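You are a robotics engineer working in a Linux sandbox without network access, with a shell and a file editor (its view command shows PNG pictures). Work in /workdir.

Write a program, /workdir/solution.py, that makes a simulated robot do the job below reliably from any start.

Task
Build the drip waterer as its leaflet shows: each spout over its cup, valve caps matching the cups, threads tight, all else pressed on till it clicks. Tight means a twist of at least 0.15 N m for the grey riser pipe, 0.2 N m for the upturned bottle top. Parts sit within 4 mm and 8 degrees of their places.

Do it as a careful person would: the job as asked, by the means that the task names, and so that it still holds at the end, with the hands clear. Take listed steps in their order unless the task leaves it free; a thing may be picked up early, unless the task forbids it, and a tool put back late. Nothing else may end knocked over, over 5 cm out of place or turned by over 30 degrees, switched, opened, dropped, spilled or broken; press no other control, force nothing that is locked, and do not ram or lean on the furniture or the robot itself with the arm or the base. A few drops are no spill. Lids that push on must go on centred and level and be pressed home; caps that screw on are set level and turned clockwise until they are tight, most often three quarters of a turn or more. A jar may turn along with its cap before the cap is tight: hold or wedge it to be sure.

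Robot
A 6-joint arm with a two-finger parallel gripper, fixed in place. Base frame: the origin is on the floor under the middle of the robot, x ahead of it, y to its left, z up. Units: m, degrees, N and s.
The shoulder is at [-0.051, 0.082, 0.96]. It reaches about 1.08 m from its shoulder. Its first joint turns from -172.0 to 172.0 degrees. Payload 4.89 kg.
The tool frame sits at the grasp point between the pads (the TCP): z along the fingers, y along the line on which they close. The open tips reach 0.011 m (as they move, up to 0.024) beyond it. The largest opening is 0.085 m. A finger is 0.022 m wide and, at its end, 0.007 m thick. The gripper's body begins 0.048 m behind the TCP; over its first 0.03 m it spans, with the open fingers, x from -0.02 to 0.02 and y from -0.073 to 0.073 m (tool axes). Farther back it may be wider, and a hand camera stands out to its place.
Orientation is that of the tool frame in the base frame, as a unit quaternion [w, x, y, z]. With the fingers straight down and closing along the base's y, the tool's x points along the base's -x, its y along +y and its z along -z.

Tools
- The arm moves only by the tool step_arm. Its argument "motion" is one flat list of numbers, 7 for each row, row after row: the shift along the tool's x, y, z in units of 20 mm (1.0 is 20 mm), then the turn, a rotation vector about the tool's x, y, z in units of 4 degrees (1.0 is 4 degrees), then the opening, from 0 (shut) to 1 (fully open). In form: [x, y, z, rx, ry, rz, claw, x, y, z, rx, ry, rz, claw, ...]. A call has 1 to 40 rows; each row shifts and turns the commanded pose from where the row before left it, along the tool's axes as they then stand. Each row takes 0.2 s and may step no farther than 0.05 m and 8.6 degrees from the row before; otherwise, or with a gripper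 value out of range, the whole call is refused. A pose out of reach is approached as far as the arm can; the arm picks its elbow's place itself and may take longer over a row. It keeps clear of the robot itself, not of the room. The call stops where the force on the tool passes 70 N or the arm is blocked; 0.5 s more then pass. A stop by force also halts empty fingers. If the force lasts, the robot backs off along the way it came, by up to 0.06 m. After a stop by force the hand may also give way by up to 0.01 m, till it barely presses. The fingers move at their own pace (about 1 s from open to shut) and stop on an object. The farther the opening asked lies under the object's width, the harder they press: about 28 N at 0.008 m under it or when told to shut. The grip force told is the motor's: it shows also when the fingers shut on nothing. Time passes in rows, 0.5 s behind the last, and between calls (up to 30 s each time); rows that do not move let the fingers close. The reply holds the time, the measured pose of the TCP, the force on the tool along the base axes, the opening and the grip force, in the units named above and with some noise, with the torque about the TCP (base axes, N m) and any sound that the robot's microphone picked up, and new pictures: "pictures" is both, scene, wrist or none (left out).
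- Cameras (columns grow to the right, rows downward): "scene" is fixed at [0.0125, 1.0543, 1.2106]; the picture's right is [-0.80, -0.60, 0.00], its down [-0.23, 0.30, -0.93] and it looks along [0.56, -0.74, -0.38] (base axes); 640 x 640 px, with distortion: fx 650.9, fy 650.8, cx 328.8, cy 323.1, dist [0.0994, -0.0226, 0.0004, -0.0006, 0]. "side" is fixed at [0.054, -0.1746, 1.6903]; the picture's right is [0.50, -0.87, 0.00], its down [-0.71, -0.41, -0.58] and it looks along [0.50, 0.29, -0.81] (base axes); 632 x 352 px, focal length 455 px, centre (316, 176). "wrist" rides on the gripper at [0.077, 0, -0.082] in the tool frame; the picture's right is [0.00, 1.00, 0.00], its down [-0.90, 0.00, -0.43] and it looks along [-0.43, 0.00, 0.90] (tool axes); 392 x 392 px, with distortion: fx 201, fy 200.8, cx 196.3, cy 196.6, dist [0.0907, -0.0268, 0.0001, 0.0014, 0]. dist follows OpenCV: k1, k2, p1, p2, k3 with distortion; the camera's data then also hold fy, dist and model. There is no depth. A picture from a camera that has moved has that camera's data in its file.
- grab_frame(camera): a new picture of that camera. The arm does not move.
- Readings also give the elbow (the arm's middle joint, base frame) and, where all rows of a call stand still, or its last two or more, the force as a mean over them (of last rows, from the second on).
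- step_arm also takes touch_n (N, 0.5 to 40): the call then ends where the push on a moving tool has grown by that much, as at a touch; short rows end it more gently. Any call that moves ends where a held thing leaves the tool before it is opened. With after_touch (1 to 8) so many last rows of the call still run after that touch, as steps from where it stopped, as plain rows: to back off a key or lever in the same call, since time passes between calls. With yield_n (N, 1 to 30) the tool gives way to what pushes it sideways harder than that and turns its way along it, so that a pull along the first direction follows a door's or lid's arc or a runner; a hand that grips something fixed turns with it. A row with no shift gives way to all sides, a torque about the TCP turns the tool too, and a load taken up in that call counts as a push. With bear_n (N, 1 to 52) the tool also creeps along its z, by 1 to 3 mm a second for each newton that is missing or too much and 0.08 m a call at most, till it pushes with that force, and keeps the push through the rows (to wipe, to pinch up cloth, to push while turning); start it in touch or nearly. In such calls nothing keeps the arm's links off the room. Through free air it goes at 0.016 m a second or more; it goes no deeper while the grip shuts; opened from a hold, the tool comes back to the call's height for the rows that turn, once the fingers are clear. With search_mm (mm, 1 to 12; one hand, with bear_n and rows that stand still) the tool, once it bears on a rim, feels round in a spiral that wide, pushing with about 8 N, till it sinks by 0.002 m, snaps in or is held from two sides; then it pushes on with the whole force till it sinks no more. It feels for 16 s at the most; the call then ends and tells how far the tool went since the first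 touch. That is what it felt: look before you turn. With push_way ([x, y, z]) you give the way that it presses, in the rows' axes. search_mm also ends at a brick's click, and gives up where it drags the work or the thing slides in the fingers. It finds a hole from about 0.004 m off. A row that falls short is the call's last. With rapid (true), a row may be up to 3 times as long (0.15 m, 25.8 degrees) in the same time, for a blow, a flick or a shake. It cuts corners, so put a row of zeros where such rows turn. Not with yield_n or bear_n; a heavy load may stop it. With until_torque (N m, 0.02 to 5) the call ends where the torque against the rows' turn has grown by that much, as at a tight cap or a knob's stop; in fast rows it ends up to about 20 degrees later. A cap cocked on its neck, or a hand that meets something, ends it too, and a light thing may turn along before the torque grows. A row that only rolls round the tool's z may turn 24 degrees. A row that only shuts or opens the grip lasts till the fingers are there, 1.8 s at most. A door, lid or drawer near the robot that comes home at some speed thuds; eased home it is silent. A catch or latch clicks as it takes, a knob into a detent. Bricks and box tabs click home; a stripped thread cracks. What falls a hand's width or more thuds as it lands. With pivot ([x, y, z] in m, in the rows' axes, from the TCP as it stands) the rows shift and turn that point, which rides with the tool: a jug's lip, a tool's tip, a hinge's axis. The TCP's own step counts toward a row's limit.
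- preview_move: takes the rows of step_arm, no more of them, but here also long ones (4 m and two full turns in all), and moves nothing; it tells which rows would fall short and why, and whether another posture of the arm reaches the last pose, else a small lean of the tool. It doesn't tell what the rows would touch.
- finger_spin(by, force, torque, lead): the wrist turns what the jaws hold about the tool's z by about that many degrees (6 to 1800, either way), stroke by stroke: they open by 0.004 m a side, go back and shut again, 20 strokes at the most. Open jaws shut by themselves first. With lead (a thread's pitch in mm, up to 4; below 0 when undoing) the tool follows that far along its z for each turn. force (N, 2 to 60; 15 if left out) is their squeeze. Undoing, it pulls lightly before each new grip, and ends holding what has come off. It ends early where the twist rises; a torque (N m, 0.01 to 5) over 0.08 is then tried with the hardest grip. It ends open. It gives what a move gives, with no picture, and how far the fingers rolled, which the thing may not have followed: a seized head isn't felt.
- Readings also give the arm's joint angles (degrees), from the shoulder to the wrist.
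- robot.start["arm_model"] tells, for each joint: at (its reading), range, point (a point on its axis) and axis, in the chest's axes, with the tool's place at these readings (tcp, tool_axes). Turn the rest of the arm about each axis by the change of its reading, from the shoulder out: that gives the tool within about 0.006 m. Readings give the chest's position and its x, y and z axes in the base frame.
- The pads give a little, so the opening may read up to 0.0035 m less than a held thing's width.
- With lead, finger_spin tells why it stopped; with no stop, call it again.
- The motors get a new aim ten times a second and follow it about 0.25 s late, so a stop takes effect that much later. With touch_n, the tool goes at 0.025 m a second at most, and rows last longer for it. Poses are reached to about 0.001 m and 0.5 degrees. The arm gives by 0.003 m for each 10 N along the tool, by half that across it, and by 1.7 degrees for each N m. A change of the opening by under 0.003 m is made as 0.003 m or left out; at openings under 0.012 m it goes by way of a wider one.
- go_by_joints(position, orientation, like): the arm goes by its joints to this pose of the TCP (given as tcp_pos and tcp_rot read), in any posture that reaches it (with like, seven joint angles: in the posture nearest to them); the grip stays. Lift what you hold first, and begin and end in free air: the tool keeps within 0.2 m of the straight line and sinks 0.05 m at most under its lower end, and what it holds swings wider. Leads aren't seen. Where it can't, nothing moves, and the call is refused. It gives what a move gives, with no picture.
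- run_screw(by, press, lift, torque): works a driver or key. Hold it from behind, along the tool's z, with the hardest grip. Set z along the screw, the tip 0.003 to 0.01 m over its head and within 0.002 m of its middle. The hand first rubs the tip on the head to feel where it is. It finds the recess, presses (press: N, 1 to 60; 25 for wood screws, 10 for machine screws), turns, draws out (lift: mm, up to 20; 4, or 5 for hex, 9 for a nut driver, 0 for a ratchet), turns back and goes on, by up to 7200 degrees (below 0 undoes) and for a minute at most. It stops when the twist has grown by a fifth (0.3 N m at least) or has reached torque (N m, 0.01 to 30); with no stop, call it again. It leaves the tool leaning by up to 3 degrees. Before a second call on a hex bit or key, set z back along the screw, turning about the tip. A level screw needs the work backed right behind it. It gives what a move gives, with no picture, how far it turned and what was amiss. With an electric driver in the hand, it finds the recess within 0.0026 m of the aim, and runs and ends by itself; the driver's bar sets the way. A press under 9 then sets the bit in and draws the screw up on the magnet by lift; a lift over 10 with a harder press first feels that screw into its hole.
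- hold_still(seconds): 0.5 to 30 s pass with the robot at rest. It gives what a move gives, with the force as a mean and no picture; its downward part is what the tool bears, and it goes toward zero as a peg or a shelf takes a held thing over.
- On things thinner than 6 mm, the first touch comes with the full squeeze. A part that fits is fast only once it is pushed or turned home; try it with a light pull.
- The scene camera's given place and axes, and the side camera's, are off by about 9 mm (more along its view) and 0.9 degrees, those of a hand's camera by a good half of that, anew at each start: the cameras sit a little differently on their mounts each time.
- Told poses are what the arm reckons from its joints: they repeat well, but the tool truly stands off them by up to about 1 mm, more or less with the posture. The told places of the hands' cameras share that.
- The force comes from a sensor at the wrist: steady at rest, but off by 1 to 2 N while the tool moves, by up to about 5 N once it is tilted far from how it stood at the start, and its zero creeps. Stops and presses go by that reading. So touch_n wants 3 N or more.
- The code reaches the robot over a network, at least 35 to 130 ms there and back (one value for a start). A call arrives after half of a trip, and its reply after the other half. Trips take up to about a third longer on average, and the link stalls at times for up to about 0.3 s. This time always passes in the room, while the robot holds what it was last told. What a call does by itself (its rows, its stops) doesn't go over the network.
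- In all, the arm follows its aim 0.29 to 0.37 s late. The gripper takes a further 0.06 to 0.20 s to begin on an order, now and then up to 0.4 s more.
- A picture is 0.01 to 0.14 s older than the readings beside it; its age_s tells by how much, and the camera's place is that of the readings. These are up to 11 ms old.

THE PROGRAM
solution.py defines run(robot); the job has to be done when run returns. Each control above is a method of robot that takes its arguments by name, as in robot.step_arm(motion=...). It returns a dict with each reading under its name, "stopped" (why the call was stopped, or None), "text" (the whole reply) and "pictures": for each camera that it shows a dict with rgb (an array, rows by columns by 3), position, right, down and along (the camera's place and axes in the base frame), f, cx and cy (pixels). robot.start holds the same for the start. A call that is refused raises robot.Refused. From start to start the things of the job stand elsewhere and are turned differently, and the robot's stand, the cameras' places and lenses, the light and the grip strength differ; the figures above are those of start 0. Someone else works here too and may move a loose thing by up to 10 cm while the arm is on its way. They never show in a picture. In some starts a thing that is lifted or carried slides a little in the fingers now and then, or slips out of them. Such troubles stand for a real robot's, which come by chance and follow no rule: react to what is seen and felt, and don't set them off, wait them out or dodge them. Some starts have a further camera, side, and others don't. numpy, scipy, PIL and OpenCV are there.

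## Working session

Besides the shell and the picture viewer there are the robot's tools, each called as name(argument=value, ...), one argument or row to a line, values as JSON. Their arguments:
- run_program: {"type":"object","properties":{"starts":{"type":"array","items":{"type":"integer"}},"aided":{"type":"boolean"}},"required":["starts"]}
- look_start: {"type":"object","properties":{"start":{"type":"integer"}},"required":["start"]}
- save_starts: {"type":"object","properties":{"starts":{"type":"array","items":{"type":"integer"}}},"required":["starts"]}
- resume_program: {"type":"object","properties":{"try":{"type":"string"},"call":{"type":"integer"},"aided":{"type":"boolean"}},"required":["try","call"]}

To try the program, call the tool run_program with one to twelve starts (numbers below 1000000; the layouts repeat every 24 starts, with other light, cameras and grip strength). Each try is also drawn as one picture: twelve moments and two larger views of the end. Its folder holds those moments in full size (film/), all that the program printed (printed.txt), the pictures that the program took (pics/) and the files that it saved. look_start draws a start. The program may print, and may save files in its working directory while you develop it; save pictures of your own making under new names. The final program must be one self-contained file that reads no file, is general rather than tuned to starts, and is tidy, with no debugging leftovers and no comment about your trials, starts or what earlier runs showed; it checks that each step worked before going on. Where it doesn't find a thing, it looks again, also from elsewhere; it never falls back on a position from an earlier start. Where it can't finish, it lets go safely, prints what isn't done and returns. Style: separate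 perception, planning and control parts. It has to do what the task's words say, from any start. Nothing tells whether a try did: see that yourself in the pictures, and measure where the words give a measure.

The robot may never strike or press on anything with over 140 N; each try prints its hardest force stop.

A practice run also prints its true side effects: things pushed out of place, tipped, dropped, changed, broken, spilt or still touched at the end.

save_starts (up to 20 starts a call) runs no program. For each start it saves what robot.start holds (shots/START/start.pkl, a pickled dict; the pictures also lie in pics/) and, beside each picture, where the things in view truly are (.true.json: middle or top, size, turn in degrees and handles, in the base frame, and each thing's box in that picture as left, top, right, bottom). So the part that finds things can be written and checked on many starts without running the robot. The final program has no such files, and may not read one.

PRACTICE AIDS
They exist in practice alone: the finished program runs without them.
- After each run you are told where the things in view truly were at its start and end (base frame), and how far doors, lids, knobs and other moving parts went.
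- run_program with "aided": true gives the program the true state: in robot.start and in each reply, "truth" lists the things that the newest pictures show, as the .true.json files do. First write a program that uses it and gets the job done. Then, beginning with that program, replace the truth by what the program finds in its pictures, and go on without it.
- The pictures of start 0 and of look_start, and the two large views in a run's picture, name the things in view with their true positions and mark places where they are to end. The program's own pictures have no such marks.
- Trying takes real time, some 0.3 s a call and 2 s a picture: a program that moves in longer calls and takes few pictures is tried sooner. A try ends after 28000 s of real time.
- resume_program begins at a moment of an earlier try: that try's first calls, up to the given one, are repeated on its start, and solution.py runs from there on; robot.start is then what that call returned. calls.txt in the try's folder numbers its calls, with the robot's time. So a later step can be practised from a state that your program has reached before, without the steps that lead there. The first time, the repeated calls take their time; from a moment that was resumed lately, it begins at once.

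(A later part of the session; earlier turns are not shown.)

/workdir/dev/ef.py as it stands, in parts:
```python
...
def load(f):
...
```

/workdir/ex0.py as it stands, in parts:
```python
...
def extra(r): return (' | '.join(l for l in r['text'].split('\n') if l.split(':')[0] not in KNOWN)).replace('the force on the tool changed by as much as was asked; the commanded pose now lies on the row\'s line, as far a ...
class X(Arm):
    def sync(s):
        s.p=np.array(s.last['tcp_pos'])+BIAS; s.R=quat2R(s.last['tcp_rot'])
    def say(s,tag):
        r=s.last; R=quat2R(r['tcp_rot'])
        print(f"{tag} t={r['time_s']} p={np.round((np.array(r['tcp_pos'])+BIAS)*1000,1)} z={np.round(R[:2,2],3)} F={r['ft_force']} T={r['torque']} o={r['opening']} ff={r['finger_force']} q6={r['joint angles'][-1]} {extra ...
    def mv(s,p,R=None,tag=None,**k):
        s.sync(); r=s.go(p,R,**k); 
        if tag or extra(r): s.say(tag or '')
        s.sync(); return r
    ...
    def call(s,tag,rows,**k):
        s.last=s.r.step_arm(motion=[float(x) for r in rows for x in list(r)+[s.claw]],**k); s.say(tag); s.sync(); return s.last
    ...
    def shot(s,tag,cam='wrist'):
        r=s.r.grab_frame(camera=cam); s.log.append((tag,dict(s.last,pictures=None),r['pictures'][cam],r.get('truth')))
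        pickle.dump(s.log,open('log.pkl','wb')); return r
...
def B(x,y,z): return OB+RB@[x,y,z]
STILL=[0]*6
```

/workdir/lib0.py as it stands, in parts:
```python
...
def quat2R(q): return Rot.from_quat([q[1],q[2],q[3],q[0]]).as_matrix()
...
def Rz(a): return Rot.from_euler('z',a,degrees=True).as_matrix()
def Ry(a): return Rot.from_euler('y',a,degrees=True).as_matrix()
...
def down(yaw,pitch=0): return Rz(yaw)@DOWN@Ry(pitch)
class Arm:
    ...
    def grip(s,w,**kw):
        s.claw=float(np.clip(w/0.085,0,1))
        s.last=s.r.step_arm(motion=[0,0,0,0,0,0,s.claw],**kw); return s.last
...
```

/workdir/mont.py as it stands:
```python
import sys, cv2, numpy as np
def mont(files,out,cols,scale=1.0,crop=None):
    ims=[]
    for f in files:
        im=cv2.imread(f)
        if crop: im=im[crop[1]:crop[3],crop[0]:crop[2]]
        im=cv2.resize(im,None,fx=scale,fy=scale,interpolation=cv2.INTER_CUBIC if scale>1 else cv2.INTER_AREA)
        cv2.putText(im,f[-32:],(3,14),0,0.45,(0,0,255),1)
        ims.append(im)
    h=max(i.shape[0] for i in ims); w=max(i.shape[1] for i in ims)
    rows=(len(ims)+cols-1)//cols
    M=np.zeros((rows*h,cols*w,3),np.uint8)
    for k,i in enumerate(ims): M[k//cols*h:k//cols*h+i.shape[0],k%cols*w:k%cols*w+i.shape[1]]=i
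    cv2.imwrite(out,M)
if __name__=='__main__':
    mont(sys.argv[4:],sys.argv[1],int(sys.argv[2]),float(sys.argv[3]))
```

```bash
mkdir -p /workdir/src; cd /workdir/src
cat > a_geometry.py <<'E'
"""Builds the drip waterer of the leaflet with a six-joint arm and its wrist camera.

The file runs from the general to the particular: geometry, models of the parts and of the
robot, perception, planning, control and, last, the job itself. Lengths are in metres, angles
in degrees unless a name says otherwise, and poses are 4 x 4 matrices in the robot's base frame.
"""
import itertools

import cv2
import numpy as np
from scipy.spatial.transform import Rotation

# ======================================================================================
# Geometry
# ======================================================================================

X, Y, Z = np.eye(3)


def unit(v):
    v = np.asarray(v, float)
    return v / (np.linalg.norm(v, axis=-1, keepdims=True) + 1e-12)


def wrap(angle):
    return (angle + 180.0) % 360.0 - 180.0


def shift(x=0.0, y=0.0, z=0.0):
    pose = np.eye(4)
    pose[:3, 3] = x, y, z
    return pose


def turn(axis, angle):
    pose = np.eye(4)
    pose[:3, :3] = cv2.Rodrigues(np.radians(angle) * np.asarray(axis, float))[0]
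    return pose


def twist(v):
    """The pose of a shift v[:3] and a rotation vector v[3:] in radians."""
    pose = shift(*v[:3])
    pose[:3, :3] = cv2.Rodrigues(np.array(v[3:], float))[0]
    return pose


def inverse(pose):
    out = np.eye(4)
    out[:3, :3] = pose[:3, :3].T
    out[:3, 3] = -pose[:3, 3] @ pose[:3, :3]
    return out


def apply(pose, points):
    return np.asarray(points, float) @ pose[:3, :3].T + pose[:3, 3]


def rotation_vector(pose):
    return np.degrees(Rotation.from_matrix(pose[:3, :3]).as_rotvec())


def heading(v):
    return float(np.degrees(np.arctan2(v[1], v[0])))


def angle_between(u, v):
    return float(np.degrees(np.arccos(np.clip(unit(u) @ unit(v), -1, 1))))


def gap(a, b):
    """The distance and the angle between two poses."""
    step = inverse(a) @ b
    return np.linalg.norm(step[:3, 3]), np.linalg.norm(rotation_vector(step))


def blend(a, b, share):
    step = inverse(a) @ b
    return a @ twist(share * np.r_[step[:3, 3], np.radians(rotation_vector(step))])


def along(origin, axis):
    """A pose at origin whose z runs along axis."""
    axis = unit(axis)
    return shift(*origin) @ turn(Z, heading(axis)) @ turn(Y, angle_between(axis, Z))


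def flat(x, y, z, yaw=0.0):
    return shift(x, y, z) @ turn(Z, yaw)


FLIP = turn(Y, 180)
E
cat > c_arm.py <<'E'


# ======================================================================================
# Model of the robot
# ======================================================================================

SHOULDER = np.array([0.06, 0.0, 0.96])
UPPER_ARM, FOREARM, WRIST_SIDE, WRIST_LINK, HAND_LENGTH = 0.425, 0.392, 0.134, 0.100, 0.242
JOINT_RANGE = np.array([[-165, 165], [-90, 108], [12, 152], [-60, 268], [22, 158], [-171, 171]])
MAX_OPENING = 0.085


def arm_frames(q):
    """The elbow, the two wrist points, the normal of the arm's plane and the tool's pose."""
    q1, q2, q3, q4, q5, q6 = np.radians(q)
    out, normal = np.array([np.cos(q1), np.sin(q1), 0]), np.array([-np.sin(q1), np.cos(q1), 0])
    elbow = SHOULDER + UPPER_ARM * (np.sin(q2) * out + np.cos(q2) * Z)
    wrist = elbow + FOREARM * (np.sin(q2 + q3) * out + np.cos(q2 + q3) * Z)
    slope = q2 + q3 - q4
    link = np.cos(slope) * out - np.sin(slope) * Z
    centre = wrist + WRIST_SIDE * normal + WRIST_LINK * link
    z = np.cos(q5) * normal + np.sin(q5) * np.cross(normal, link)
    x = -np.cos(q6) * link - np.sin(q6) * np.cross(z, link)
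    tool = np.eye(4)
    tool[:3] = np.c_[x, np.cross(z, x), z, centre + HAND_LENGTH * z]
    return elbow, wrist, centre, normal, tool


def joints_for(tool):
    """The joint angles of a tool pose with the elbow up, or None if it is out of range."""
    x, z = tool[:3, 0], tool[:3, 2]
    centre = tool[:3, 3] - HAND_LENGTH * z - SHOULDER
    radius = np.hypot(centre[0], centre[1])
    if radius < WRIST_SIDE + 0.06:
        return None
    q1 = np.arctan2(centre[1], centre[0]) - np.arcsin(WRIST_SIDE / radius)
    out, normal = np.array([np.cos(q1), np.sin(q1), 0]), np.array([-np.sin(q1), np.cos(q1), 0])
    slope = np.arctan2(-(z @ out), -z[2])
    link = np.cos(slope) * out - np.sin(slope) * Z
    wrist = centre - WRIST_LINK * link
    a, b = wrist @ out, wrist[2]
    cosine = (a * a + b * b - UPPER_ARM ** 2 - FOREARM ** 2) / (2 * UPPER_ARM * FOREARM)
    if abs(cosine) > 1:
        return None
    q3 = np.arccos(cosine)
    q2 = np.arctan2(a, b) - np.arctan2(FOREARM * np.sin(q3), UPPER_ARM + FOREARM * cosine)
    q6 = np.arctan2(link @ tool[:3, 1], -(link @ x))
    q = np.degrees([q1, q2, q3, q2 + q3 - slope, np.arccos(np.clip(z @ normal, -1, 1)), q6])
    return q if np.all((q > JOINT_RANGE[:, 0]) & (q < JOINT_RANGE[:, 1])) else None
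E
cd /workdir; cat > dev/k2.py <<'E'
import sys,pickle; sys.path.insert(0,'/workdir')
exec(open('/workdir/src/a_geometry.py').read()+open('/workdir/src/c_arm.py').read())
from lib0 import quat2R
np.set_printoptions(precision=2,suppress=True,linewidth=200)
for tag,d,p,t in pickle.load(open('/workdir/runs/006_start0/log.pkl','rb'))[::3]:
    T=np.eye(4); T[:3,:3]=quat2R(d['tcp_rot']); T[:3,3]=d['tcp_pos']; q=np.delete(d['joint angles'],2)
    j=joints_for(T); e,w,c,n,F=arm_frames(q)
    print(q,None if j is None else j-q,np.array(gap(F,T))*[1000,1],(e-d['elbow'])*1000,np.array(gap(arm_frames(j)[4],T)) if j is not None else '')
E
python3 dev/k2.py
```

```text
[  4.   14.4 109.7 124.2  90.2   3.9] [ 0.06 -0.02  0.03  0.01  0.04  0.04] [0.49 0.04] [ 0.54 -6.63 -0.45] [0. 0.]
[ 12.8  28.   88.8 103.  104.1 -45.6] [ 0.05 -0.02  0.02 -0.01  0.08  0.03] [0.36 0.09] [ 1.67 -6.7   0.25] [0. 0.]
[  5.8  16.4 107.1 123.3  90.4  65.8] [ 0.04  0.02 -0.07 -0.03  0.04  0.05] [0.53 0.05] [ 0.28 -6.97 -0.39] [0. 0.]
[  5.8   6.  138.5 169.1  92.3   5.2] [-0.04 -0.01 -0.01 -0.   -0.01  0.06] [0.37 0.1 ] [ 0.2  -6.51 -0.23] [0. 0.]
[ 25.2  30.5 113.2 171.2 102.3  22.1] [ 0.01 -0.01 -0.01 -0.02 -0.07 -0.01] [0.42 0.07] [ 2.97 -6.06  0.39] [0. 0.]
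[ 26.3  35.8 108.6 174.5  88.1  -3. ] [-0.03 -0.01  0.03  0.01 -0.02 -0.1 ] [0.26 0.07] [ 2.87 -5.75 -0.3 ] [0. 0.]
[36.2 79.2  1.2 73.4 84.5 34.2] None [0.61 0.14] [ 3.98 -5.54 -0.46] 
[ 46.9  45.   64.1 109.   89.9  67.1] [ 0.06 -0.03 -0.03 -0.02  0.   -0.1 ] [1.04 0.17] [ 5.34 -4.47 -0.28] [0. 0.]
[  11.8   23.3  111.   119.8   69.1 -125.5] [ 0.04  0.04  0.03 -0.02  0.01  0.09] [0.89 0.14] [ 1.65 -6.62  0.64] [0. 0.]
[ 11.   28.9 109.8 119.   86.2  10.7] [-0.03  0.01 -0.05 -0.03  0.   -0.04] [0.49 0.02] [ 1.42 -6.71  0.17] [0. 0.]
[-26.2  30.   84.2  94.1  92.1  -5.9] [ 0.03  0.   -0.05  0.03 -0.04 -0.02] [0.71 0.09] [-3.23 -7.02  0.06] [0. 0.]
[ 27.7  37.8 100.3 170.  105.5  23.3] [-0.02  0.    0.09  0.14  0.05  0.02] [0.64 0.09] [ 3.53 -5.92 -0.08] [0. 0.]
```

```bash
cd /workdir; cat >> ex0.py <<'E'
G={}; exec(open('/workdir/src/a_geometry.py').read()+open('/workdir/src/c_arm.py').read(),G)
def T4(p,R):
    T=np.eye(4); T[:3,:3]=R; T[:3,3]=p; return T
def jmv(a,p,R,tag=None):
    a.sync(); q0=G['joints_for'](T4(a.p,a.R)); q1=G['joints_for'](T4(p,R)); assert q0 is not None and q1 is not None,(q0,q1)
    n=int(max(abs(q1-q0))/3.0)+2
    while True:
        Ts=[G['arm_frames'](q0+(q1-q0)*i/n)[4] for i in range(n+1)]
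        if all(G['gap'](u,v)[0]<0.045 and G['gap'](u,v)[1]<8 for u,v in zip(Ts,Ts[1:])): break
        n+=2
    rows=[]
    for u,v in zip(Ts,Ts[1:]):
        d=G['inverse'](u)@v; rows.append(list(d[:3,3]/0.02)+list(G['rotation_vector'](d)/4)+[a.claw])
    for i in range(0,len(rows),40):
        a.last=a.r.step_arm(motion=[float(x) for r in rows[i:i+40] for x in r])
        if extra(a.last): a.say('jmv')
    a.sync()
    if tag: a.say(tag)
def press(a,fs,n=3,**k):
    for f in fs:
        r=a.call('bear %d'%f,[STILL]*n,bear_n=f,**k)
        if 'heard' in r['text']: return True
E
cat > solution.py <<'E'
import sys; sys.path.insert(0,'/workdir')
from ex0 import *
def run(robot):
    a=X(robot)
    az=np.degrees(-0.76814); Rp=Rz(az)@Ry(90+2.6); o=np.array([0.42657,0.3827,0.7372])
    P=T4(o,Rp)
    R=down(az,35); g=o+Rp[:,2]*0.065-R[:,2]*0.012
    Gr=np.linalg.inv(P)@T4(g,R); print(Gr)
    a.grip(0.05)
    jmv(a,g-R[:,2]*0.08+[0,0,0.1],R); a.mv(g-R[:,2]*0.08,R); a.shot('pre'); a.mv(g,R,'at',touch_n=8); a.grip(0); a.say('grip'); a.shot('held')
    a.mv(g+[0,0,0.2],R,'up'); a.shot('held')
    best=[]
    for yaw in range(0,360,5):
        T=T4(B(-0.165,0.056,0.044),Rz(yaw))@Gr
        if T[0,2]>0 and abs(T[1,2])<0.1: best.append(T)
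    T=best[0]; print(T)
    jmv(a,T[:3,3]+[0,0,0.1],T[:3,:3],'over'); a.mv(T[:3,3]+[0,0,0.02],T[:3,:3],'above'); a.shot('above'); a.shot('above','scene')
    a.mv(T[:3,3]+[0,0,-0.004],T[:3,:3],'touch',touch_n=4,step=0.002); a.shot('touch')
    a.grip(0.05); a.say('open'); a.shot('open'); a.mv(a.p-T[:3,2]*0.06,T[:3,:3],'back'); a.shot('back'); a.mv(a.p+[0,0,0.12])
    top=B(-0.165,0.056,0.044+0.11)
    jmv(a,top+[0,0,0.06],down(0)); a.shot('top'); a.mv(top+[0,0,-0.022],down(0),'at',touch_n=5); a.shot('top');a.grip(0); a.say('grip'); a.shot('top')
E
```

```text
(no output)
```

run_program(
  starts=[0],
  aided=true,
)

```text
start 0: the program ran to its end; ended at 44 s after 26 calls; force stops 0; side effects: dw riser is still touched; picture: runs/009_start0/film.png
truly, at the start (base frame, m): slate waterer base middle [0.62, 0.204, 0.749], turned -92.0 degrees; red succulent cup middle [0.406, -0.097, 0.757], turned 76.0 degrees; orange strainer middle [0.645, 0.45, 0.74], turned -66.0 degrees; blue succulent cup middle [0.413, 0.014, 0.757], turned -83.0 degrees; white succulent cup middle [0.418, 0.495, 0.757], turned -23.0 degrees; yellow succulent cup middle [0.529, 0.538, 0.757], turned -82.0 degrees; blue valve cap middle [0.5, 0.162, 0.73], turned -142.0 degrees; yellow valve cap middle [0.359, 0.239, 0.73], turned -57.0 degrees; copper spout middle [0.619, -0.139, 0.787], turned 160.0 degrees; copper spout middle [0.562, -0.119, 0.787], turned 160.0 degrees; copper spout middle [0.675, -0.16, 0.787], turned 160.0 degrees; white valve cap middle [0.458, 0.239, 0.73], turned 160.0 degrees; copper spout middle [0.732, -0.18, 0.787], turned 160.0 degrees; black drain cap middle [0.4, 0.162, 0.73], turned -84.0 degrees; grey riser pipe middle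 [0.465, 0.345, 0.735], turned -44.0 degrees; red valve cap middle [0.422, 0.088, 0.73], turned 96.0 degrees
truly, at the end (base frame, m): slate waterer base middle [0.62, 0.204, 0.749], turned -92.0 degrees; red succulent cup middle [0.406, -0.097, 0.757], turned 76.0 degrees; orange strainer middle [0.645, 0.45, 0.74], turned -66.0 degrees; blue succulent cup middle [0.413, 0.014, 0.757], turned -83.0 degrees; white succulent cup middle [0.418, 0.495, 0.757], turned -23.0 degrees; yellow succulent cup middle [0.529, 0.538, 0.757], turned -82.0 degrees; blue valve cap middle [0.5, 0.162, 0.73], turned -142.0 degrees; yellow valve cap middle [0.359, 0.239, 0.73], turned -57.0 degrees; copper spout middle [0.619, -0.139, 0.787], turned 160.0 degrees; copper spout middle [0.562, -0.119, 0.787], turned 160.0 degrees; copper spout middle [0.675, -0.16, 0.787], turned 160.0 degrees; white valve cap middle [0.458, 0.239, 0.73], turned 160.0 degrees; copper spout middle [0.732, -0.18, 0.787], turned 160.0 degrees; black drain cap middle [0.4, 0.162, 0.73], turned -84.0 degrees; grey riser pipe middle [0.682, 0.367, 0.825], turned -180.0 degrees; red valve cap middle [0.422, 0.088, 0.73], turned 96.0 degrees
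[[-0.5358 -0.      0.8443 -0.0101]
 [-0.      1.     -0.      0.    ]
 [-0.8443  0.     -0.5358  0.0714]
 [ 0.      0.      0.      1.    ]]
at t=11.2 p=[478.1 332.4 744.6] z=[-0.411  0.395] F=[0.8, 0.9, 1.0] T=[-0.16, 0.02, 0.12] o=0.0504 ff=0.1 q6=49.5 
grip t=12.8 p=[478.1 332.6 745.8] z=[-0.412  0.399] F=[0.6, -0.4, 6.7] T=[-0.24, -0.08, 0.12] o=0.0241 ff=28.3 q6=49.3 mean force: [0.72, 0.1, 4.02]
up t=14.7 p=[477.5 332.5 942.8] z=[-0.413  0.398] F=[0.4, 1.2, -0.3] T=[-0.16, 0.03, 0.1] o=0.0241 ff=27.8 q6=49.4 
[[-0.5358 -0.      0.8443  0.6719]
 [-0.      1.     -0.      0.367 ]
 [-0.8443  0.     -0.5358  0.8354]
 [ 0.      0.      0.      1.    ]]
over t=23.1 p=[672.  367.6 935.6] z=[0.842 0.004] F=[0.7, -3.5, -1.6] T=[0.21, -0.1, 0.4] o=0.0241 ff=27.9 q6=15.9 
above t=24.5 p=[672.3 367.4 856. ] z=[0.846 0.001] F=[0.2, -2.7, -1.8] T=[0.13, -0.17, 0.31] o=0.0241 ff=27.8 q6=15.6 
STOP stopped in row 8: the force on the tool changed by as much as was asked; the commanded pose now lies on the row's line, as far along as the tool got
touch t=27.0 p=[672.1 367.4 845.7] z=[ 0.846 -0.001] F=[0.9, -3.1, -1.1] T=[0.19, -0.06, 0.36] o=0.0241 ff=27.4 q6=15.6 stopped in row 8: TOUCH
open t=28.5 p=[672.2 367.3 845.7] z=[ 0.846 -0.001] F=[0.5, -3.3, -1.0] T=[0.19, -0.14, 0.39] o=0.0496 ff=0.1 q6=15.6 mean force: [0.4, -3.58, -1.13]
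back t=29.8 p=[621.6 367.3 877.6] z=[0.845 0.005] F=[0.8, -3.7, -1.6] T=[0.23, -0.18, 0.42] o=0.0496 ff=0.0 q6=17.6 
at t=42.2 p=[681.4 366.2 851.9] z=[0.002 0.002] F=[0.2, -0.3, 0.1] T=[0.03, 0.04, 0.02] o=0.0496 ff=0.1 q6=19.9 
grip t=43.9 p=[681.4 366.8 851.9] z=[0.002 0.004] F=[0.7, 2.4, 0.2] T=[0.04, 0.07, 0.01] o=0.0244 ff=27.4 q6=19.9 mean force: [0.43, 1.22, 0.16]
```

```bash
cd /workdir; cat runs/009_start0/calls.txt | cut -c1-100 | tail -5; python3 mont.py v/a.png 4 0.95 $(ls runs/009_start0/pics/*wrist.png | tail -n +2)
```

```text
22 38.1 s grab_frame
23 42.2 s step_arm
24 42.3 s grab_frame
25 43.9 s step_arm
26 44.1 s grab_frame
```

View /workdir/v/a.png

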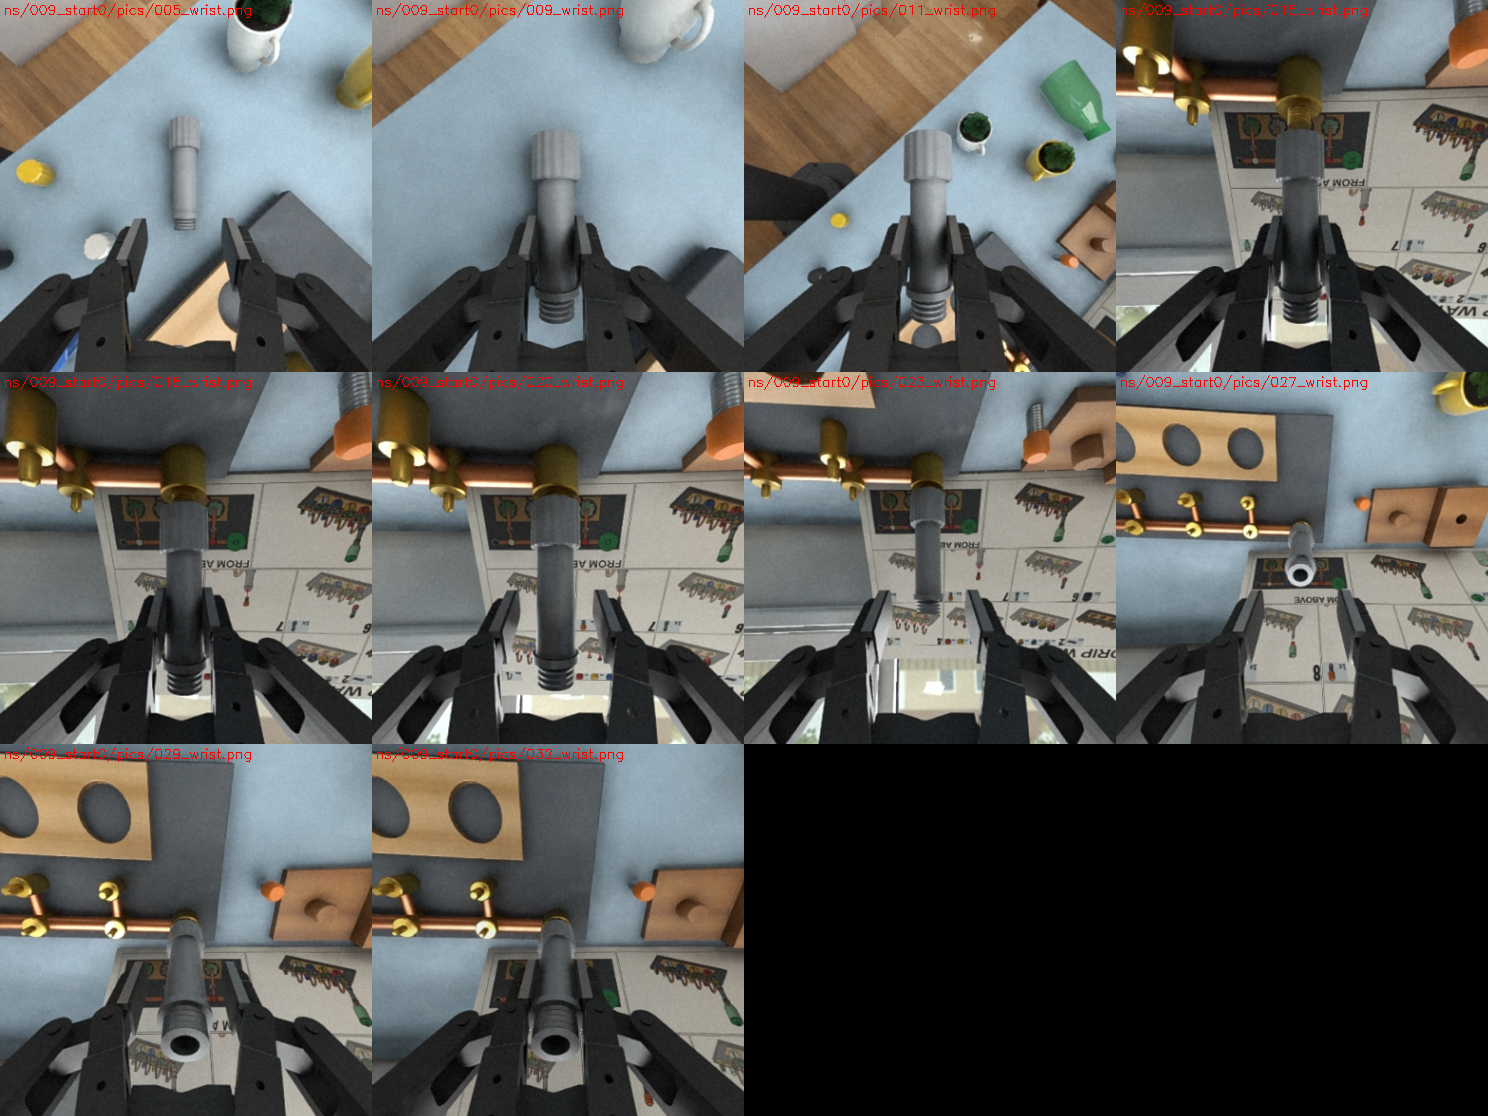

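```bash
cd /workdir; cat > solution.py <<'E'
import sys; sys.path.insert(0,'/workdir')
from ex0 import *
def tr(a):
    r=a.r.grab_frame(camera='wrist'); print([(t['name'],t['centre'],t['yaw'],t['tilt'],t['foot_top_z']) for t in r['truth'] if 'pipe' in t['name']])
def run(robot):
    robot.start.setdefault('tcp_pos',None)
    a=X.__new__(X); a.r=robot; a.log=[]; a.claw=0; a.last=robot.hold_still(seconds=0.5); a.sync()
    p=a.p.copy()
    a.grip(0.045); a.call('back',[[0,0,0,0,0,-5]]*9); a.mv(p); a.grip(0); a.say('grip')
    for k in range(11):
        r=a.call('turn',[[0,0,0,0,0,2.5]]*3,bear_n=5,until_torque=0.25)
        if r['stopped']: break
    tr(a)
    a.grip(0.045); a.call('back',[[0,0,0,0,0,-5]]*16);  a.mv([p[0],p[1],a.p[2]]); a.grip(0); a.say('grip')
    for k in range(11):
        r=a.call('turn',[[0,0,0,0,0,2.5]]*3,bear_n=5,until_torque=0.25)
        if r['stopped']: break
    a.call('still',[STILL]*3)
    tr(a)
E
```

```text
(no output)
```

resume_program(
  try="009_start0",
  call=26,
  aided=true,
)

```text
start 0: the program ran to its end; ended at 93 s after 34 calls; force stops 0; side effects: dw riser is still touched; picture: runs/010_start0/film.png
truly, at the start (base frame, m): slate waterer base middle [0.62, 0.204, 0.749], turned -92.0 degrees; red succulent cup middle [0.406, -0.097, 0.757], turned 76.0 degrees; orange strainer middle [0.645, 0.45, 0.74], turned -66.0 degrees; blue succulent cup middle [0.413, 0.014, 0.757], turned -83.0 degrees; white succulent cup middle [0.418, 0.495, 0.757], turned -23.0 degrees; yellow succulent cup middle [0.529, 0.538, 0.757], turned -82.0 degrees; blue valve cap middle [0.5, 0.162, 0.73], turned -142.0 degrees; yellow valve cap middle [0.359, 0.239, 0.73], turned -57.0 degrees; copper spout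 middle [0.619, -0.139, 0.787], turned 160.0 degrees; copper spout middle [0.562, -0.119, 0.787], turned 160.0 degrees; copper spout middle [0.675, -0.16, 0.787], turned 160.0 degrees; white valve cap middle [0.458, 0.239, 0.73], turned 160.0 degrees; copper spout middle [0.732, -0.18, 0.787], turned 160.0 degrees; black drain cap middle [0.4, 0.162, 0.73], turned -84.0 degrees; grey riser pipe middle [0.465, 0.345, 0.735], turned -44.0 degrees; red valve cap middle [0.422, 0.088, 0.73], turned 96.0 degrees
truly, at the end (base frame, m): slate waterer base middle [0.62, 0.204, 0.749], turned -92.0 degrees; red succulent cup middle [0.406, -0.097, 0.757], turned 76.0 degrees; orange strainer middle [0.645, 0.45, 0.74], turned -66.0 degrees; blue succulent cup middle [0.413, 0.014, 0.757], turned -83.0 degrees; white succulent cup middle [0.418, 0.495, 0.757], turned -23.0 degrees; yellow succulent cup middle [0.529, 0.538, 0.757], turned -82.0 degrees; blue valve cap middle [0.5, 0.162, 0.73], turned -142.0 degrees; yellow valve cap middle [0.359, 0.239, 0.73], turned -57.0 degrees; copper spout middle [0.619, -0.139, 0.787], turned 160.0 degrees; copper spout middle [0.562, -0.119, 0.787], turned 160.0 degrees; copper spout middle [0.675, -0.16, 0.787], turned 160.0 degrees; white valve cap middle [0.458, 0.239, 0.73], turned 160.0 degrees; copper spout middle [0.732, -0.18, 0.787], turned 160.0 degrees; black drain cap middle [0.4, 0.162, 0.73], turned -84.0 degrees; grey riser pipe middle [0.682, 0.367, 0.822], turned -115.0 degrees; red valve cap middle [0.422, 0.088, 0.73], turned 96.0 degrees
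44 ff=28.0 q6=49.6 
turn t=62.9 p=[683.2 366.  850.5] z=[ 0.002 -0.004] F=[6.0, -2.7, 4.5] T=[0.12, 0.33, 0.02] o=0.0244 ff=27.9 q6=79.7 
turn t=64.3 p=[682.7 365.9 850.3] z=[ 0.    -0.003] F=[2.3, -6.1, 4.3] T=[0.22, 0.2, 0.04] o=0.0244 ff=27.6 q6=109.7 
turn t=65.7 p=[681.7 366.  850.1] z=[ 0.001 -0.002] F=[0.2, -2.4, 6.1] T=[-0.04, 0.13, 0.04] o=0.0244 ff=28.1 q6=139.7 
turn t=67.1 p=[681.3 366.4 850. ] z=[-0.001 -0.002] F=[0.0, -2.0, 6.2] T=[-0.04, 0.07, 0.03] o=0.0244 ff=27.5 q6=169.8 
[('grey riser pipe', [0.682, 0.367, 0.823], -150.0, 0, [0.768, 0.878])]
back t=73.0 p=[681.4 366.9 847.2] z=[-0.    -0.004] F=[-0.2, -0.2, -0.4] T=[0.03, -0.02, 0.01] o=0.0456 ff=0.0 q6=-150.1 
grip t=75.6 p=[681.5 367.2 847.4] z=[-0.    -0.002] F=[0.2, 1.4, -0.4] T=[0.05, -0.02, 0.0] o=0.0244 ff=27.8 q6=-150.1 mean force: [0.19, 0.72, -0.42]
turn t=77.0 p=[681.6 367.5 847. ] z=[ 0.002 -0.001] F=[-1.0, 0.8, 5.8] T=[-0.06, 0.04, 0.04] o=0.0244 ff=28.1 q6=-120.2 
turn t=78.5 p=[682.  367.7 846.8] z=[ 0. -0.] F=[1.5, 4.7, 3.8] T=[-0.02, 0.14, 0.04] o=0.0244 ff=28.1 q6=-90.3 
turn t=79.8 p=[682.8 368.  846.9] z=[ 0.003 -0.   ] F=[2.3, 2.5, 3.6] T=[-0.04, 0.04, 0.03] o=0.0244 ff=27.7 q6=-60.1 
turn t=81.2 p=[683.3 367.8 846.8] z=[ 0.001 -0.002] F=[6.3, 4.5, 3.4] T=[0.02, 0.03, 0.04] o=0.0244 ff=28.0 q6=-30.1 
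turn t=82.6 p=[683.6 367.4 846.6] z=[ 0.002 -0.002] F=[5.7, 2.4, 4.9] T=[-0.05, -0.08, 0.04] o=0.0244 ff=27.6 q6=-0.2 
turn t=84.0 p=[683.6 366.9 846.4] z=[ 0.004 -0.002] F=[4.4, 0.3, 4.7] T=[-0.06, 0.21, 0.03] o=0.0244 ff=27.3 q6=29.7 
turn t=85.4 p=[683.4 366.4 846.3] z=[ 0.003 -0.003] F=[4.3, -2.4, 5.6] T=[0.01, 0.05, 0.04] o=0.0244 ff=27.8 q6=59.7 
turn t=86.8 p=[682.9 366.1 846.1] z=[ 0.    -0.003] F=[2.1, -3.6, 4.1] T=[-0.06, 0.05, 0.05] o=0.0244 ff=27.8 q6=89.8 
turn t=88.2 p=[682.5 365.8 846.1] z=[-0.    -0.003] F=[0.0, -1.5, 4.6] T=[0.0, 0.02, 0.04] o=0.0244 ff=28.1 q6=119.6 
turn t=89.7 p=[681.9 366.  845.7] z=[ 0.001 -0.002] F=[0.3, -1.5, 5.9] T=[0.0, 0.11, 0.04] o=0.0244 ff=27.9 q6=149.9 
turn t=91.1 p=[681.7 366.4 845.6] z=[-0.002 -0.002] F=[-0.8, 0.2, 3.8] T=[0.04, 0.07, 0.04] o=0.0244 ff=27.7 q6=175.3 out of reach, approached as far as the arm can: row 3 (row 3: joint 6 at its end (1 is at the shoulder); short by 0.0 m and 4.0 degrees)
still t=92.5 p=[681.7 366.4 845.6] z=[-0.002 -0.002] F=[-0.4, 0.3, 3.7] T=[0.01, 0.11, 0.04] o=0.0244 ff=27.5 q6=175.4 mean force: [-0.57, 0.31, 3.86]
[('grey riser pipe', [0.682, 0.367, 0.822], -115.0, 0, [0.767, 0.877])]
```

```bash
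cd /workdir; tail -2 runs/010_start0/calls.txt; cat > solution.py <<'E'
import sys; sys.path.insert(0,'/workdir')
from ex0 import *
def tr(a):
    r=a.r.grab_frame(camera='wrist'); print([(t['name'],t['centre'],t['yaw'],t['tilt'],t['foot_top_z']) for t in r['truth'] if 'pipe' in t['name']])
def run(robot):
    a=X.__new__(X); a.r=robot; a.log=[]; a.claw=0; a.last=robot.hold_still(seconds=0.5); a.sync()
    p=np.array([0.6825,0.3668,a.p[2]])
    for j in range(3):
        a.grip(0.045); a.call('back',[[0,0,0,0,0,-5]]*16);  a.mv([p[0],p[1],a.p[2]]); a.grip(0); a.say('grip')
        for k in range(5):
            r=a.call('turn',[[0,0,0,0,0,1.5]]*10,bear_n=5,until_torque=0.15)
            if r['stopped']: break
        if r['stopped']: break
    a.call('still',[STILL]*3)
    for k in range(8):
        a.call('nudge',[[0,0,0,0,0,0.25],STILL,STILL])
        if abs(a.last['torque'][2])>0.33: break
    tr(a)
    a.grip(0.045); a.say('open')
E
```

```text
59 92.5 s step_arm
60 92.6 s grab_frame
```

resume_program(
  try="010_start0",
  call=60,
  aided=true,
)

```text
start 0: the program ran to its end; ended at 144 s after 27 calls; force stops 0; side effects: none; picture: runs/011_start0/film.png
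truly, at the start (base frame, m): slate waterer base middle [0.62, 0.204, 0.749], turned -92.0 degrees; red succulent cup middle [0.406, -0.097, 0.757], turned 76.0 degrees; orange strainer middle [0.645, 0.45, 0.74], turned -66.0 degrees; blue succulent cup middle [0.413, 0.014, 0.757], turned -83.0 degrees; white succulent cup middle [0.418, 0.495, 0.757], turned -23.0 degrees; yellow succulent cup middle [0.529, 0.538, 0.757], turned -82.0 degrees; blue valve cap middle [0.5, 0.162, 0.73], turned -142.0 degrees; yellow valve cap middle [0.359, 0.239, 0.73], turned -57.0 degrees; copper spout middle [0.619, -0.139, 0.787], turned 160.0 degrees; copper spout middle [0.562, -0.119, 0.787], turned 160.0 degrees; copper spout middle [0.675, -0.16, 0.787], turned 160.0 degrees; white valve cap middle [0.458, 0.239, 0.73], turned 160.0 degrees; copper spout middle [0.732, -0.18, 0.787], turned 160.0 degrees; black drain cap middle [0.4, 0.162, 0.73], turned -84.0 degrees; grey riser pipe middle [0.465, 0.345, 0.735], turned -44.0 degrees; red valve cap middle [0.422, 0.088, 0.73], turned 96.0 degrees
truly, at the end (base frame, m): slate waterer base middle [0.62, 0.204, 0.749], turned -92.0 degrees; red succulent cup middle [0.406, -0.097, 0.757], turned 76.0 degrees; orange strainer middle [0.645, 0.45, 0.74], turned -66.0 degrees; blue succulent cup middle [0.413, 0.014, 0.757], turned -83.0 degrees; white succulent cup middle [0.418, 0.495, 0.757], turned -23.0 degrees; yellow succulent cup middle [0.529, 0.538, 0.757], turned -82.0 degrees; blue valve cap middle [0.5, 0.162, 0.73], turned -142.0 degrees; yellow valve cap middle [0.359, 0.239, 0.73], turned -57.0 degrees; copper spout middle [0.619, -0.139, 0.787], turned 160.0 degrees; copper spout middle [0.562,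 -0.119, 0.787], turned 160.0 degrees; copper spout middle [0.675, -0.16, 0.787], turned 160.0 degrees; white valve cap middle [0.458, 0.239, 0.73], turned 160.0 degrees; copper spout middle [0.732, -0.18, 0.787], turned 160.0 degrees; black drain cap middle [0.4, 0.162, 0.73], turned -84.0 degrees; grey riser pipe middle [0.682, 0.367, 0.819], turned -175.0 degrees; red valve cap middle [0.422, 0.088, 0.73], turned 96.0 degrees
.3 
turn t=110.5 p=[682.8 366.9 842.2] z=[-0.001 -0.004] F=[-1.2, -1.2, 6.0] T=[0.0, 0.05, 0.03] o=0.0241 ff=27.8 q6=35.7 
turn t=113.3 p=[682.8 366.7 842.1] z=[-0.001 -0.002] F=[-0.8, -0.8, 3.6] T=[-0.05, 0.07, 0.04] o=0.0241 ff=27.8 q6=95.6 
turn t=116.1 p=[682.5 366.8 841.7] z=[0. 0.] F=[-1.3, -1.2, 5.7] T=[-0.03, 0.09, 0.03] o=0.0241 ff=27.8 q6=155.8 
back t=122.0 p=[682.5 367.1 839.3] z=[-0.002 -0.006] F=[0.2, 0.3, -0.1] T=[-0.05, 0.03, 0.01] o=0.0451 ff=0.1 q6=-164.1 
grip t=124.4 p=[682.5 367.2 839.4] z=[-0.002 -0.006] F=[0.3, 0.4, -0.1] T=[-0.01, 0.06, 0.02] o=0.0235 ff=28.2 q6=-164.0 mean force: [0.21, 0.54, -0.23]
turn t=127.2 p=[682.7 367.4 839.1] z=[-0.003 -0.001] F=[-1.4, -0.6, 6.3] T=[0.16, 0.16, 0.03] o=0.0235 ff=28.2 q6=-104.4 
turn t=129.9 p=[682.9 367.4 838.8] z=[0.    0.003] F=[0.2, -0.4, 0.3] T=[0.04, 0.08, -0.2] o=0.0235 ff=27.9 q6=-51.8 stopped in row 10: the torque grew by the amount asked; the commanded pose is now the measured one
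still t=131.3 p=[682.9 367.4 838.8] z=[0. 0.] F=[0.5, -0.4, 0.0] T=[0.04, 0.08, -0.19] o=0.0235 ff=27.2 q6=-52.0 mean force: [0.35, -0.41, -0.14]
nudge t=132.7 p=[682.9 367.4 838.8] z=[0. 0.] F=[0.5, -0.4, 0.1] T=[0.04, 0.07, 0.22] o=0.0235 ff=27.5 q6=-51.9 mean force: [0.41, -0.37, -0.15]
nudge t=134.1 p=[682.9 367.4 838.8] z=[0. 0.] F=[0.0, -0.3, 0.0] T=[0.0, 0.0, 0.22] o=0.0235 ff=28.1 q6=-50.6 mean force: [-0.01, -0.22, -0.06]
nudge t=135.4 p=[682.9 367.4 838.8] z=[0. 0.] F=[-0.5, -0.4, -0.2] T=[0.02, -0.05, 0.22] o=0.0235 ff=28.4 q6=-49.8 mean force: [-0.31, -0.34, -0.25]
nudge t=136.8 p=[682.9 367.4 838.8] z=[0. 0.] F=[0.5, -0.7, -0.3] T=[0.07, 0.06, 0.23] o=0.0235 ff=27.8 q6=-48.7 mean force: [0.36, -0.56, -0.1]
nudge t=138.2 p=[682.9 367.4 838.8] z=[0. 0.] F=[0.2, -0.5, 0.0] T=[0.04, 0.03, 0.26] o=0.0235 ff=27.2 q6=-47.7 mean force: [0.25, -0.48, -0.13]
nudge t=139.6 p=[682.9 367.4 838.8] z=[0. 0.] F=[0.5, -0.1, 0.0] T=[-0.03, 0.08, 0.27] o=0.0235 ff=28.2 q6=-46.7 mean force: [0.25, -0.22, -0.12]
nudge t=141.0 p=[682.9 367.4 838.8] z=[0. 0.] F=[0.5, -0.2, -0.3] T=[-0.02, 0.07, 0.27] o=0.0235 ff=28.1 q6=-45.6 mean force: [0.31, -0.27, -0.21]
nudge t=142.4 p=[682.9 367.4 838.8] z=[0. 0.] F=[0.1, -0.2, -0.3] T=[-0.02, 0.01, 0.28] o=0.0235 ff=27.9 q6=-44.7 mean force: [0.14, -0.26, -0.26]
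[('grey riser pipe', [0.682, 0.367, 0.819], -175.0, 0, [0.764, 0.874])]
open t=143.9 p=[682.9 367.4 838.8] z=[0. 0.] F=[0.2, -0.2, -0.3] T=[0.01, 0.04, 0.01] o=0.0448 ff=0.1 q6=-44.2 mean force: [0.05, -0.07, -0.32]
```

```bash
cd /workdir; head -12 runs/011_start0/printed.txt | cut -c1-150; tail -2 runs/011_start0/calls.txt; cat > solution.py <<'E'
import sys; sys.path.insert(0,'/workdir')
from ex0 import *
def tr(a):
    r=a.r.grab_frame(camera='wrist'); print([(t['name'],t['centre'],t['yaw'],t['tilt'],t['foot_top_z']) for t in r['truth'] if 'pipe' in t['name'] or 'strain' in t['name']])
def run(robot):
    a=X.__new__(X); a.r=robot; a.log=[]; a.claw=0.045/0.085; a.last=robot.hold_still(seconds=0.5); a.sync()
    top=np.array([0.6825,0.3670,0.874])
    a.mv(a.p+[0,0,0.12]); c=np.array([0.6463,0.4504,0.72]); a.grip(0.035)
    jmv(a,c+[0,0,0.24],down(0)); a.mv(c+[0,0,0.09]); a.shot('pre'); a.mv(c+[0,0,0.05],tag='at',touch_n=5); a.grip(0); a.say('grip'); a.shot('held')
    a.mv(c+[0,0,0.24]); a.mv(top+[0,0,0.086]); a.mv(top+[0,0,0.056],down(0),tag='above'); a.shot('above')
    a.call('touch',[[0,0,0.1,0,0,0]]*20,touch_n=4); tr(a)
    a.grip(0.035); a.mv(top+[0,0,0.06]); a.shot('in'); a.grip(0); a.call('touch',[[0,0,0.1,0,0,0]]*20,touch_n=4)
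    press(a,(6,10,14,18,22,26,32,38,45)); a.call('more',[STILL]*3,bear_n=30);  a.mv(top+[0,0,0.12],tag='up'); tr(a)
    az=162; Rp=Rz(az)@Ry(90); o=np.array([0.5577,0.6385,0.749]); P=T4(o,Rp)
    R=down(az,35); g=o+Rp[:,2]*0.085
    Gr=np.linalg.inv(P)@T4(g,R)
    a.grip(0.08)
    jmv(a,g-R[:,2]*0.08+[0,0,0.15],R); a.mv(g-R[:,2]*0.08,R); a.shot('pre'); a.mv(g,R,'at',touch_n=8); a.grip(0); a.say('grip'); a.shot('held')
    a.mv(g+[0,0,0.3],R,'up'); a.shot('held')
    for yaw in range(0,360,5):
        T=T4(top-[0,0,0.012],Rz(yaw))@Gr
        if T[0,2]>0 and abs(T[1,2])<0.05: break
    print(T)
    jmv(a,T[:3,3]+[0,0,0.1],T[:3,:3],'over'); a.mv(T[:3,3]+[0,0,0.035],T[:3,:3],'above'); a.shot('above')
    a.mv(T[:3,3]+[0,0,-0.004],T[:3,:3],'touch',touch_n=4,step=0.002); a.shot('touch')
    a.grip(0.08); a.say('open'); a.shot('open'); a.mv(a.p-T[:3,2]*0.07,T[:3,:3],'back'); a.shot('back'); a.mv(a.p+[0,0,0.08])
    jmv(a,top+[0,0,0.2],down(0)); a.shot('top'); a.mv(top+[0,0,0.11],down(0),'at',touch_n=5); a.shot('top');a.grip(0); a.say('grip'); a.shot('top')
E
```

```text
back t=99.5 p=[681.5 366.8 843.4] z=[0.    0.002] F=[0.0, 0.1, -0.2] T=[-0.02, -0.01, 0.01] o=0.0451 ff=0.1 q6=-144.4 
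grip t=102.2 p=[682.2 367.1 843.4] z=[ 0.002 -0.   ] F=[-0.5, -1.7, 0.1] T=[-0.03, 0.02, 0.02] o=0.0241 ff=28.3 q6=-144.3 mean force: [-0.35, -0.95, 0
turn t=105.0 p=[682.4 367.3 843.1] z=[ 0.002 -0.001] F=[-0.7, -0.5, 3.8] T=[-0.08, 0.08, 0.03] o=0.0241 ff=27.7 q6=-84.1 
turn t=107.7 p=[682.7 367.2 842.6] z=[ 0.002 -0.004] F=[-0.9, -1.3, 5.4] T=[0.0, 0.1, 0.03] o=0.0241 ff=27.6 q6=-24.3 
turn t=110.5 p=[682.8 366.9 842.2] z=[-0.001 -0.004] F=[-1.2, -1.2, 6.0] T=[0.0, 0.05, 0.03] o=0.0241 ff=27.8 q6=35.7 
turn t=113.3 p=[682.8 366.7 842.1] z=[-0.001 -0.002] F=[-0.8, -0.8, 3.6] T=[-0.05, 0.07, 0.04] o=0.0241 ff=27.8 q6=95.6 
turn t=116.1 p=[682.5 366.8 841.7] z=[0. 0.] F=[-1.3, -1.2, 5.7] T=[-0.03, 0.09, 0.03] o=0.0241 ff=27.8 q6=155.8 
back t=122.0 p=[682.5 367.1 839.3] z=[-0.002 -0.006] F=[0.2, 0.3, -0.1] T=[-0.05, 0.03, 0.01] o=0.0451 ff=0.1 q6=-164.1 
grip t=124.4 p=[682.5 367.2 839.4] z=[-0.002 -0.006] F=[0.3, 0.4, -0.1] T=[-0.01, 0.06, 0.02] o=0.0235 ff=28.2 q6=-164.0 mean force: [0.21, 0.54, -0.2
turn t=127.2 p=[682.7 367.4 839.1] z=[-0.003 -0.001] F=[-1.4, -0.6, 6.3] T=[0.16, 0.16, 0.03] o=0.0235 ff=28.2 q6=-104.4 
turn t=129.9 p=[682.9 367.4 838.8] z=[0.    0.003] F=[0.2, -0.4, 0.3] T=[0.04, 0.08, -0.2] o=0.0235 ff=27.9 q6=-51.8 stopped in row 10: the torque gre
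still t=131.3 p=[682.9 367.4 838.8] z=[0. 0.] F=[0.5, -0.4, 0.0] T=[0.04, 0.08, -0.19] o=0.0235 ff=27.2 q6=-52.0 mean force: [0.35, -0.41, -0.14]
86 142.5 s grab_frame
87 143.9 s step_arm
```

resume_program(
  try="011_start0",
  call=87,
  aided=true,
)

```text
start 0: the program ran to its end; ended at 248 s after 59 calls; force stops 0; side effects: dw bottle is still touched; picture: runs/012_start0/film.png
truly, at the start (base frame, m): slate waterer base middle [0.62, 0.204, 0.749], turned -92.0 degrees; red succulent cup middle [0.406, -0.097, 0.757], turned 76.0 degrees; orange strainer middle [0.645, 0.45, 0.74], turned -66.0 degrees; blue succulent cup middle [0.413, 0.014, 0.757], turned -83.0 degrees; white succulent cup middle [0.418, 0.495, 0.757], turned -23.0 degrees; yellow succulent cup middle [0.529, 0.538, 0.757], turned -82.0 degrees; blue valve cap middle [0.5, 0.162, 0.73], turned -142.0 degrees; yellow valve cap middle [0.359, 0.239, 0.73], turned -57.0 degrees; copper spout middle [0.619, -0.139, 0.787], turned 160.0 degrees; copper spout middle [0.562, -0.119, 0.787], turned 160.0 degrees; copper spout middle [0.675, -0.16, 0.787], turned 160.0 degrees; white valve cap middle [0.458, 0.239, 0.73], turned 160.0 degrees; copper spout middle [0.732, -0.18, 0.787], turned 160.0 degrees; black drain cap middle [0.4, 0.162, 0.73], turned -84.0 degrees; grey riser pipe middle [0.465, 0.345, 0.735], turned -44.0 degrees; red valve cap middle [0.422, 0.088, 0.73], turned 96.0 degrees
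truly, at the end (base frame, m): slate waterer base middle [0.62, 0.204, 0.749], turned -92.0 degrees; red succulent cup middle [0.406, -0.097, 0.757], turned 76.0 degrees; blue succulent cup middle [0.413, 0.014, 0.757], turned -83.0 degrees; white succulent cup middle [0.418, 0.495, 0.757], turned -23.0 degrees; yellow succulent cup middle [0.529, 0.538, 0.757], turned -82.0 degrees; blue valve cap middle [0.5, 0.162, 0.73], turned -142.0 degrees; yellow valve cap middle [0.359, 0.239, 0.73], turned -57.0 degrees; copper spout middle [0.619, -0.139, 0.787], turned 160.0 degrees; copper spout middle [0.562, -0.119, 0.787], turned 160.0 degrees; copper spout middle [0.675, -0.16, 0.787], turned 160.0 degrees; white valve cap middle [0.458, 0.239, 0.73], turned 160.0 degrees; copper spout middle [0.732, -0.18, 0.787], turned 160.0 degrees; black drain cap middle [0.4, 0.162, 0.73], turned -84.0 degrees; grey riser pipe middle [0.682, 0.367, 0.819], turned -175.0 degrees; red valve cap middle [0.422, 0.088, 0.73], turned 96.0 degrees; upturned bottle top middle [0.682, 0.367, 0.934], turned 180.0 degrees
: [-4.68, -1.92, 24.83]
bear 32 t=185.8 p=[682.5 367.1 913.7] z=[0.008 0.004] F=[-3.8, -0.5, 30.9] T=[-0.06, 0.12, 0.01] o=0.0 ff=18.0 q6=19.7 mean force: [-3.9, -1.08, 29.89]
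bear 38 t=187.2 p=[682.5 367.1 913.6] z=[0.008 0.002] F=[-7.0, -2.6, 37.3] T=[-0.09, 0.22, 0.03] o=0.0 ff=17.9 q6=19.7 mean force: [-6.56, -2.41, 36.15]
bear 45 t=188.6 p=[682.5 367.1 913.6] z=[0.008 0.004] F=[-8.8, -3.3, 45.3] T=[-0.12, 0.24, 0.03] o=0.0 ff=17.8 q6=19.7 mean force: [-8.39, -3.36, 43.46]
more t=189.9 p=[682.5 367.1 913.7] z=[0.006 0.002] F=[-5.7, -2.3, 29.8] T=[-0.06, 0.18, 0.01] o=0.0 ff=18.4 q6=19.7 mean force: [-6.41, -2.6, 33.86]
up t=191.3 p=[682.4 367.1 979.1] z=[0. 0.] F=[0.4, 0.1, -0.9] T=[-0.02, 0.07, -0.01] o=0.0 ff=22.6 q6=19.7 
[('orange strainer', [0.683, 0.367, 0.87], -66.0, 0, [0.849, 0.89]), ('grey riser pipe', [0.682, 0.367, 0.819], -175.0, 0, [0.764, 0.874])]
at t=209.4 p=[476.9 665.4 749. ] z=[ 0.547 -0.176] F=[-0.1, -1.7, -1.4] T=[0.13, -0.12, 0.13] o=0.0801 ff=0.0 q6=-106.8 
grip t=211.7 p=[477.3 664.8 749.1] z=[ 0.547 -0.176] F=[-0.1, -1.7, -1.2] T=[0.12, -0.13, 0.12] o=0.0577 ff=27.7 q6=-106.9 mean force: [-0.31, -1.74, -1.18]
up t=214.2 p=[ 477.   665.5 1049.4] z=[ 0.544 -0.179] F=[0.0, -2.0, -1.8] T=[0.16, -0.14, 0.14] o=0.0577 ff=27.4 q6=-107.0 
[[-0.5736 -0.      0.8192  0.6825]
 [ 0.      1.      0.      0.367 ]
 [-0.8192 -0.     -0.5736  0.947 ]
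 [ 0.      0.      0.      1.    ]]
over t=224.6 p=[ 683.5  367.7 1046.5] z=[0.818 0.   ] F=[0.5, -2.8, -1.9] T=[0.17, -0.18, 0.3] o=0.0577 ff=27.5 q6=16.1 
above t=225.7 p=[682.5 366.9 982.3] z=[0.822 0.003] F=[0.1, -3.4, -1.2] T=[0.22, -0.13, 0.39] o=0.0577 ff=28.1 q6=16.1 
STOP stopped in row 16: the force on the tool changed by as much as was asked; the commanded pose now lies on the row's line, as far along as the tool got
touch t=229.7 p=[682.7 366.9 957.1] z=[ 0.819 -0.003] F=[2.8, -2.6, -0.9] T=[0.22, -0.44, 0.3] o=0.0577 ff=27.8 q6=16.6 stopped in row 16: TOUCH
open t=231.2 p=[682.7 366.9 957.2] z=[ 0.819 -0.003] F=[0.6, -3.1, -1.2] T=[0.2, -0.13, 0.34] o=0.0804 ff=0.0 q6=16.6 mean force: [0.66, -2.96, -0.95]
back t=232.6 p=[625.  367.1 997.9] z=[0.817 0.003] F=[0.8, -3.2, -1.6] T=[0.22, -0.16, 0.36] o=0.0804 ff=0.1 q6=18.1 
at t=245.5 p=[682.4 366.9 983.5] z=[-0.002 -0.006] F=[-0.3, 0.1, 0.0] T=[-0.01, -0.05, 0.0] o=0.0804 ff=0.1 q6=20.0 
grip t=247.9 p=[682.4 366.9 983.7] z=[-0.002 -0.006] F=[-0.1, -0.2, 0.2] T=[0.03, -0.02, 0.01] o=0.058 ff=27.0 q6=20.0 mean force: [-0.14, 0.01, 0.23]
```

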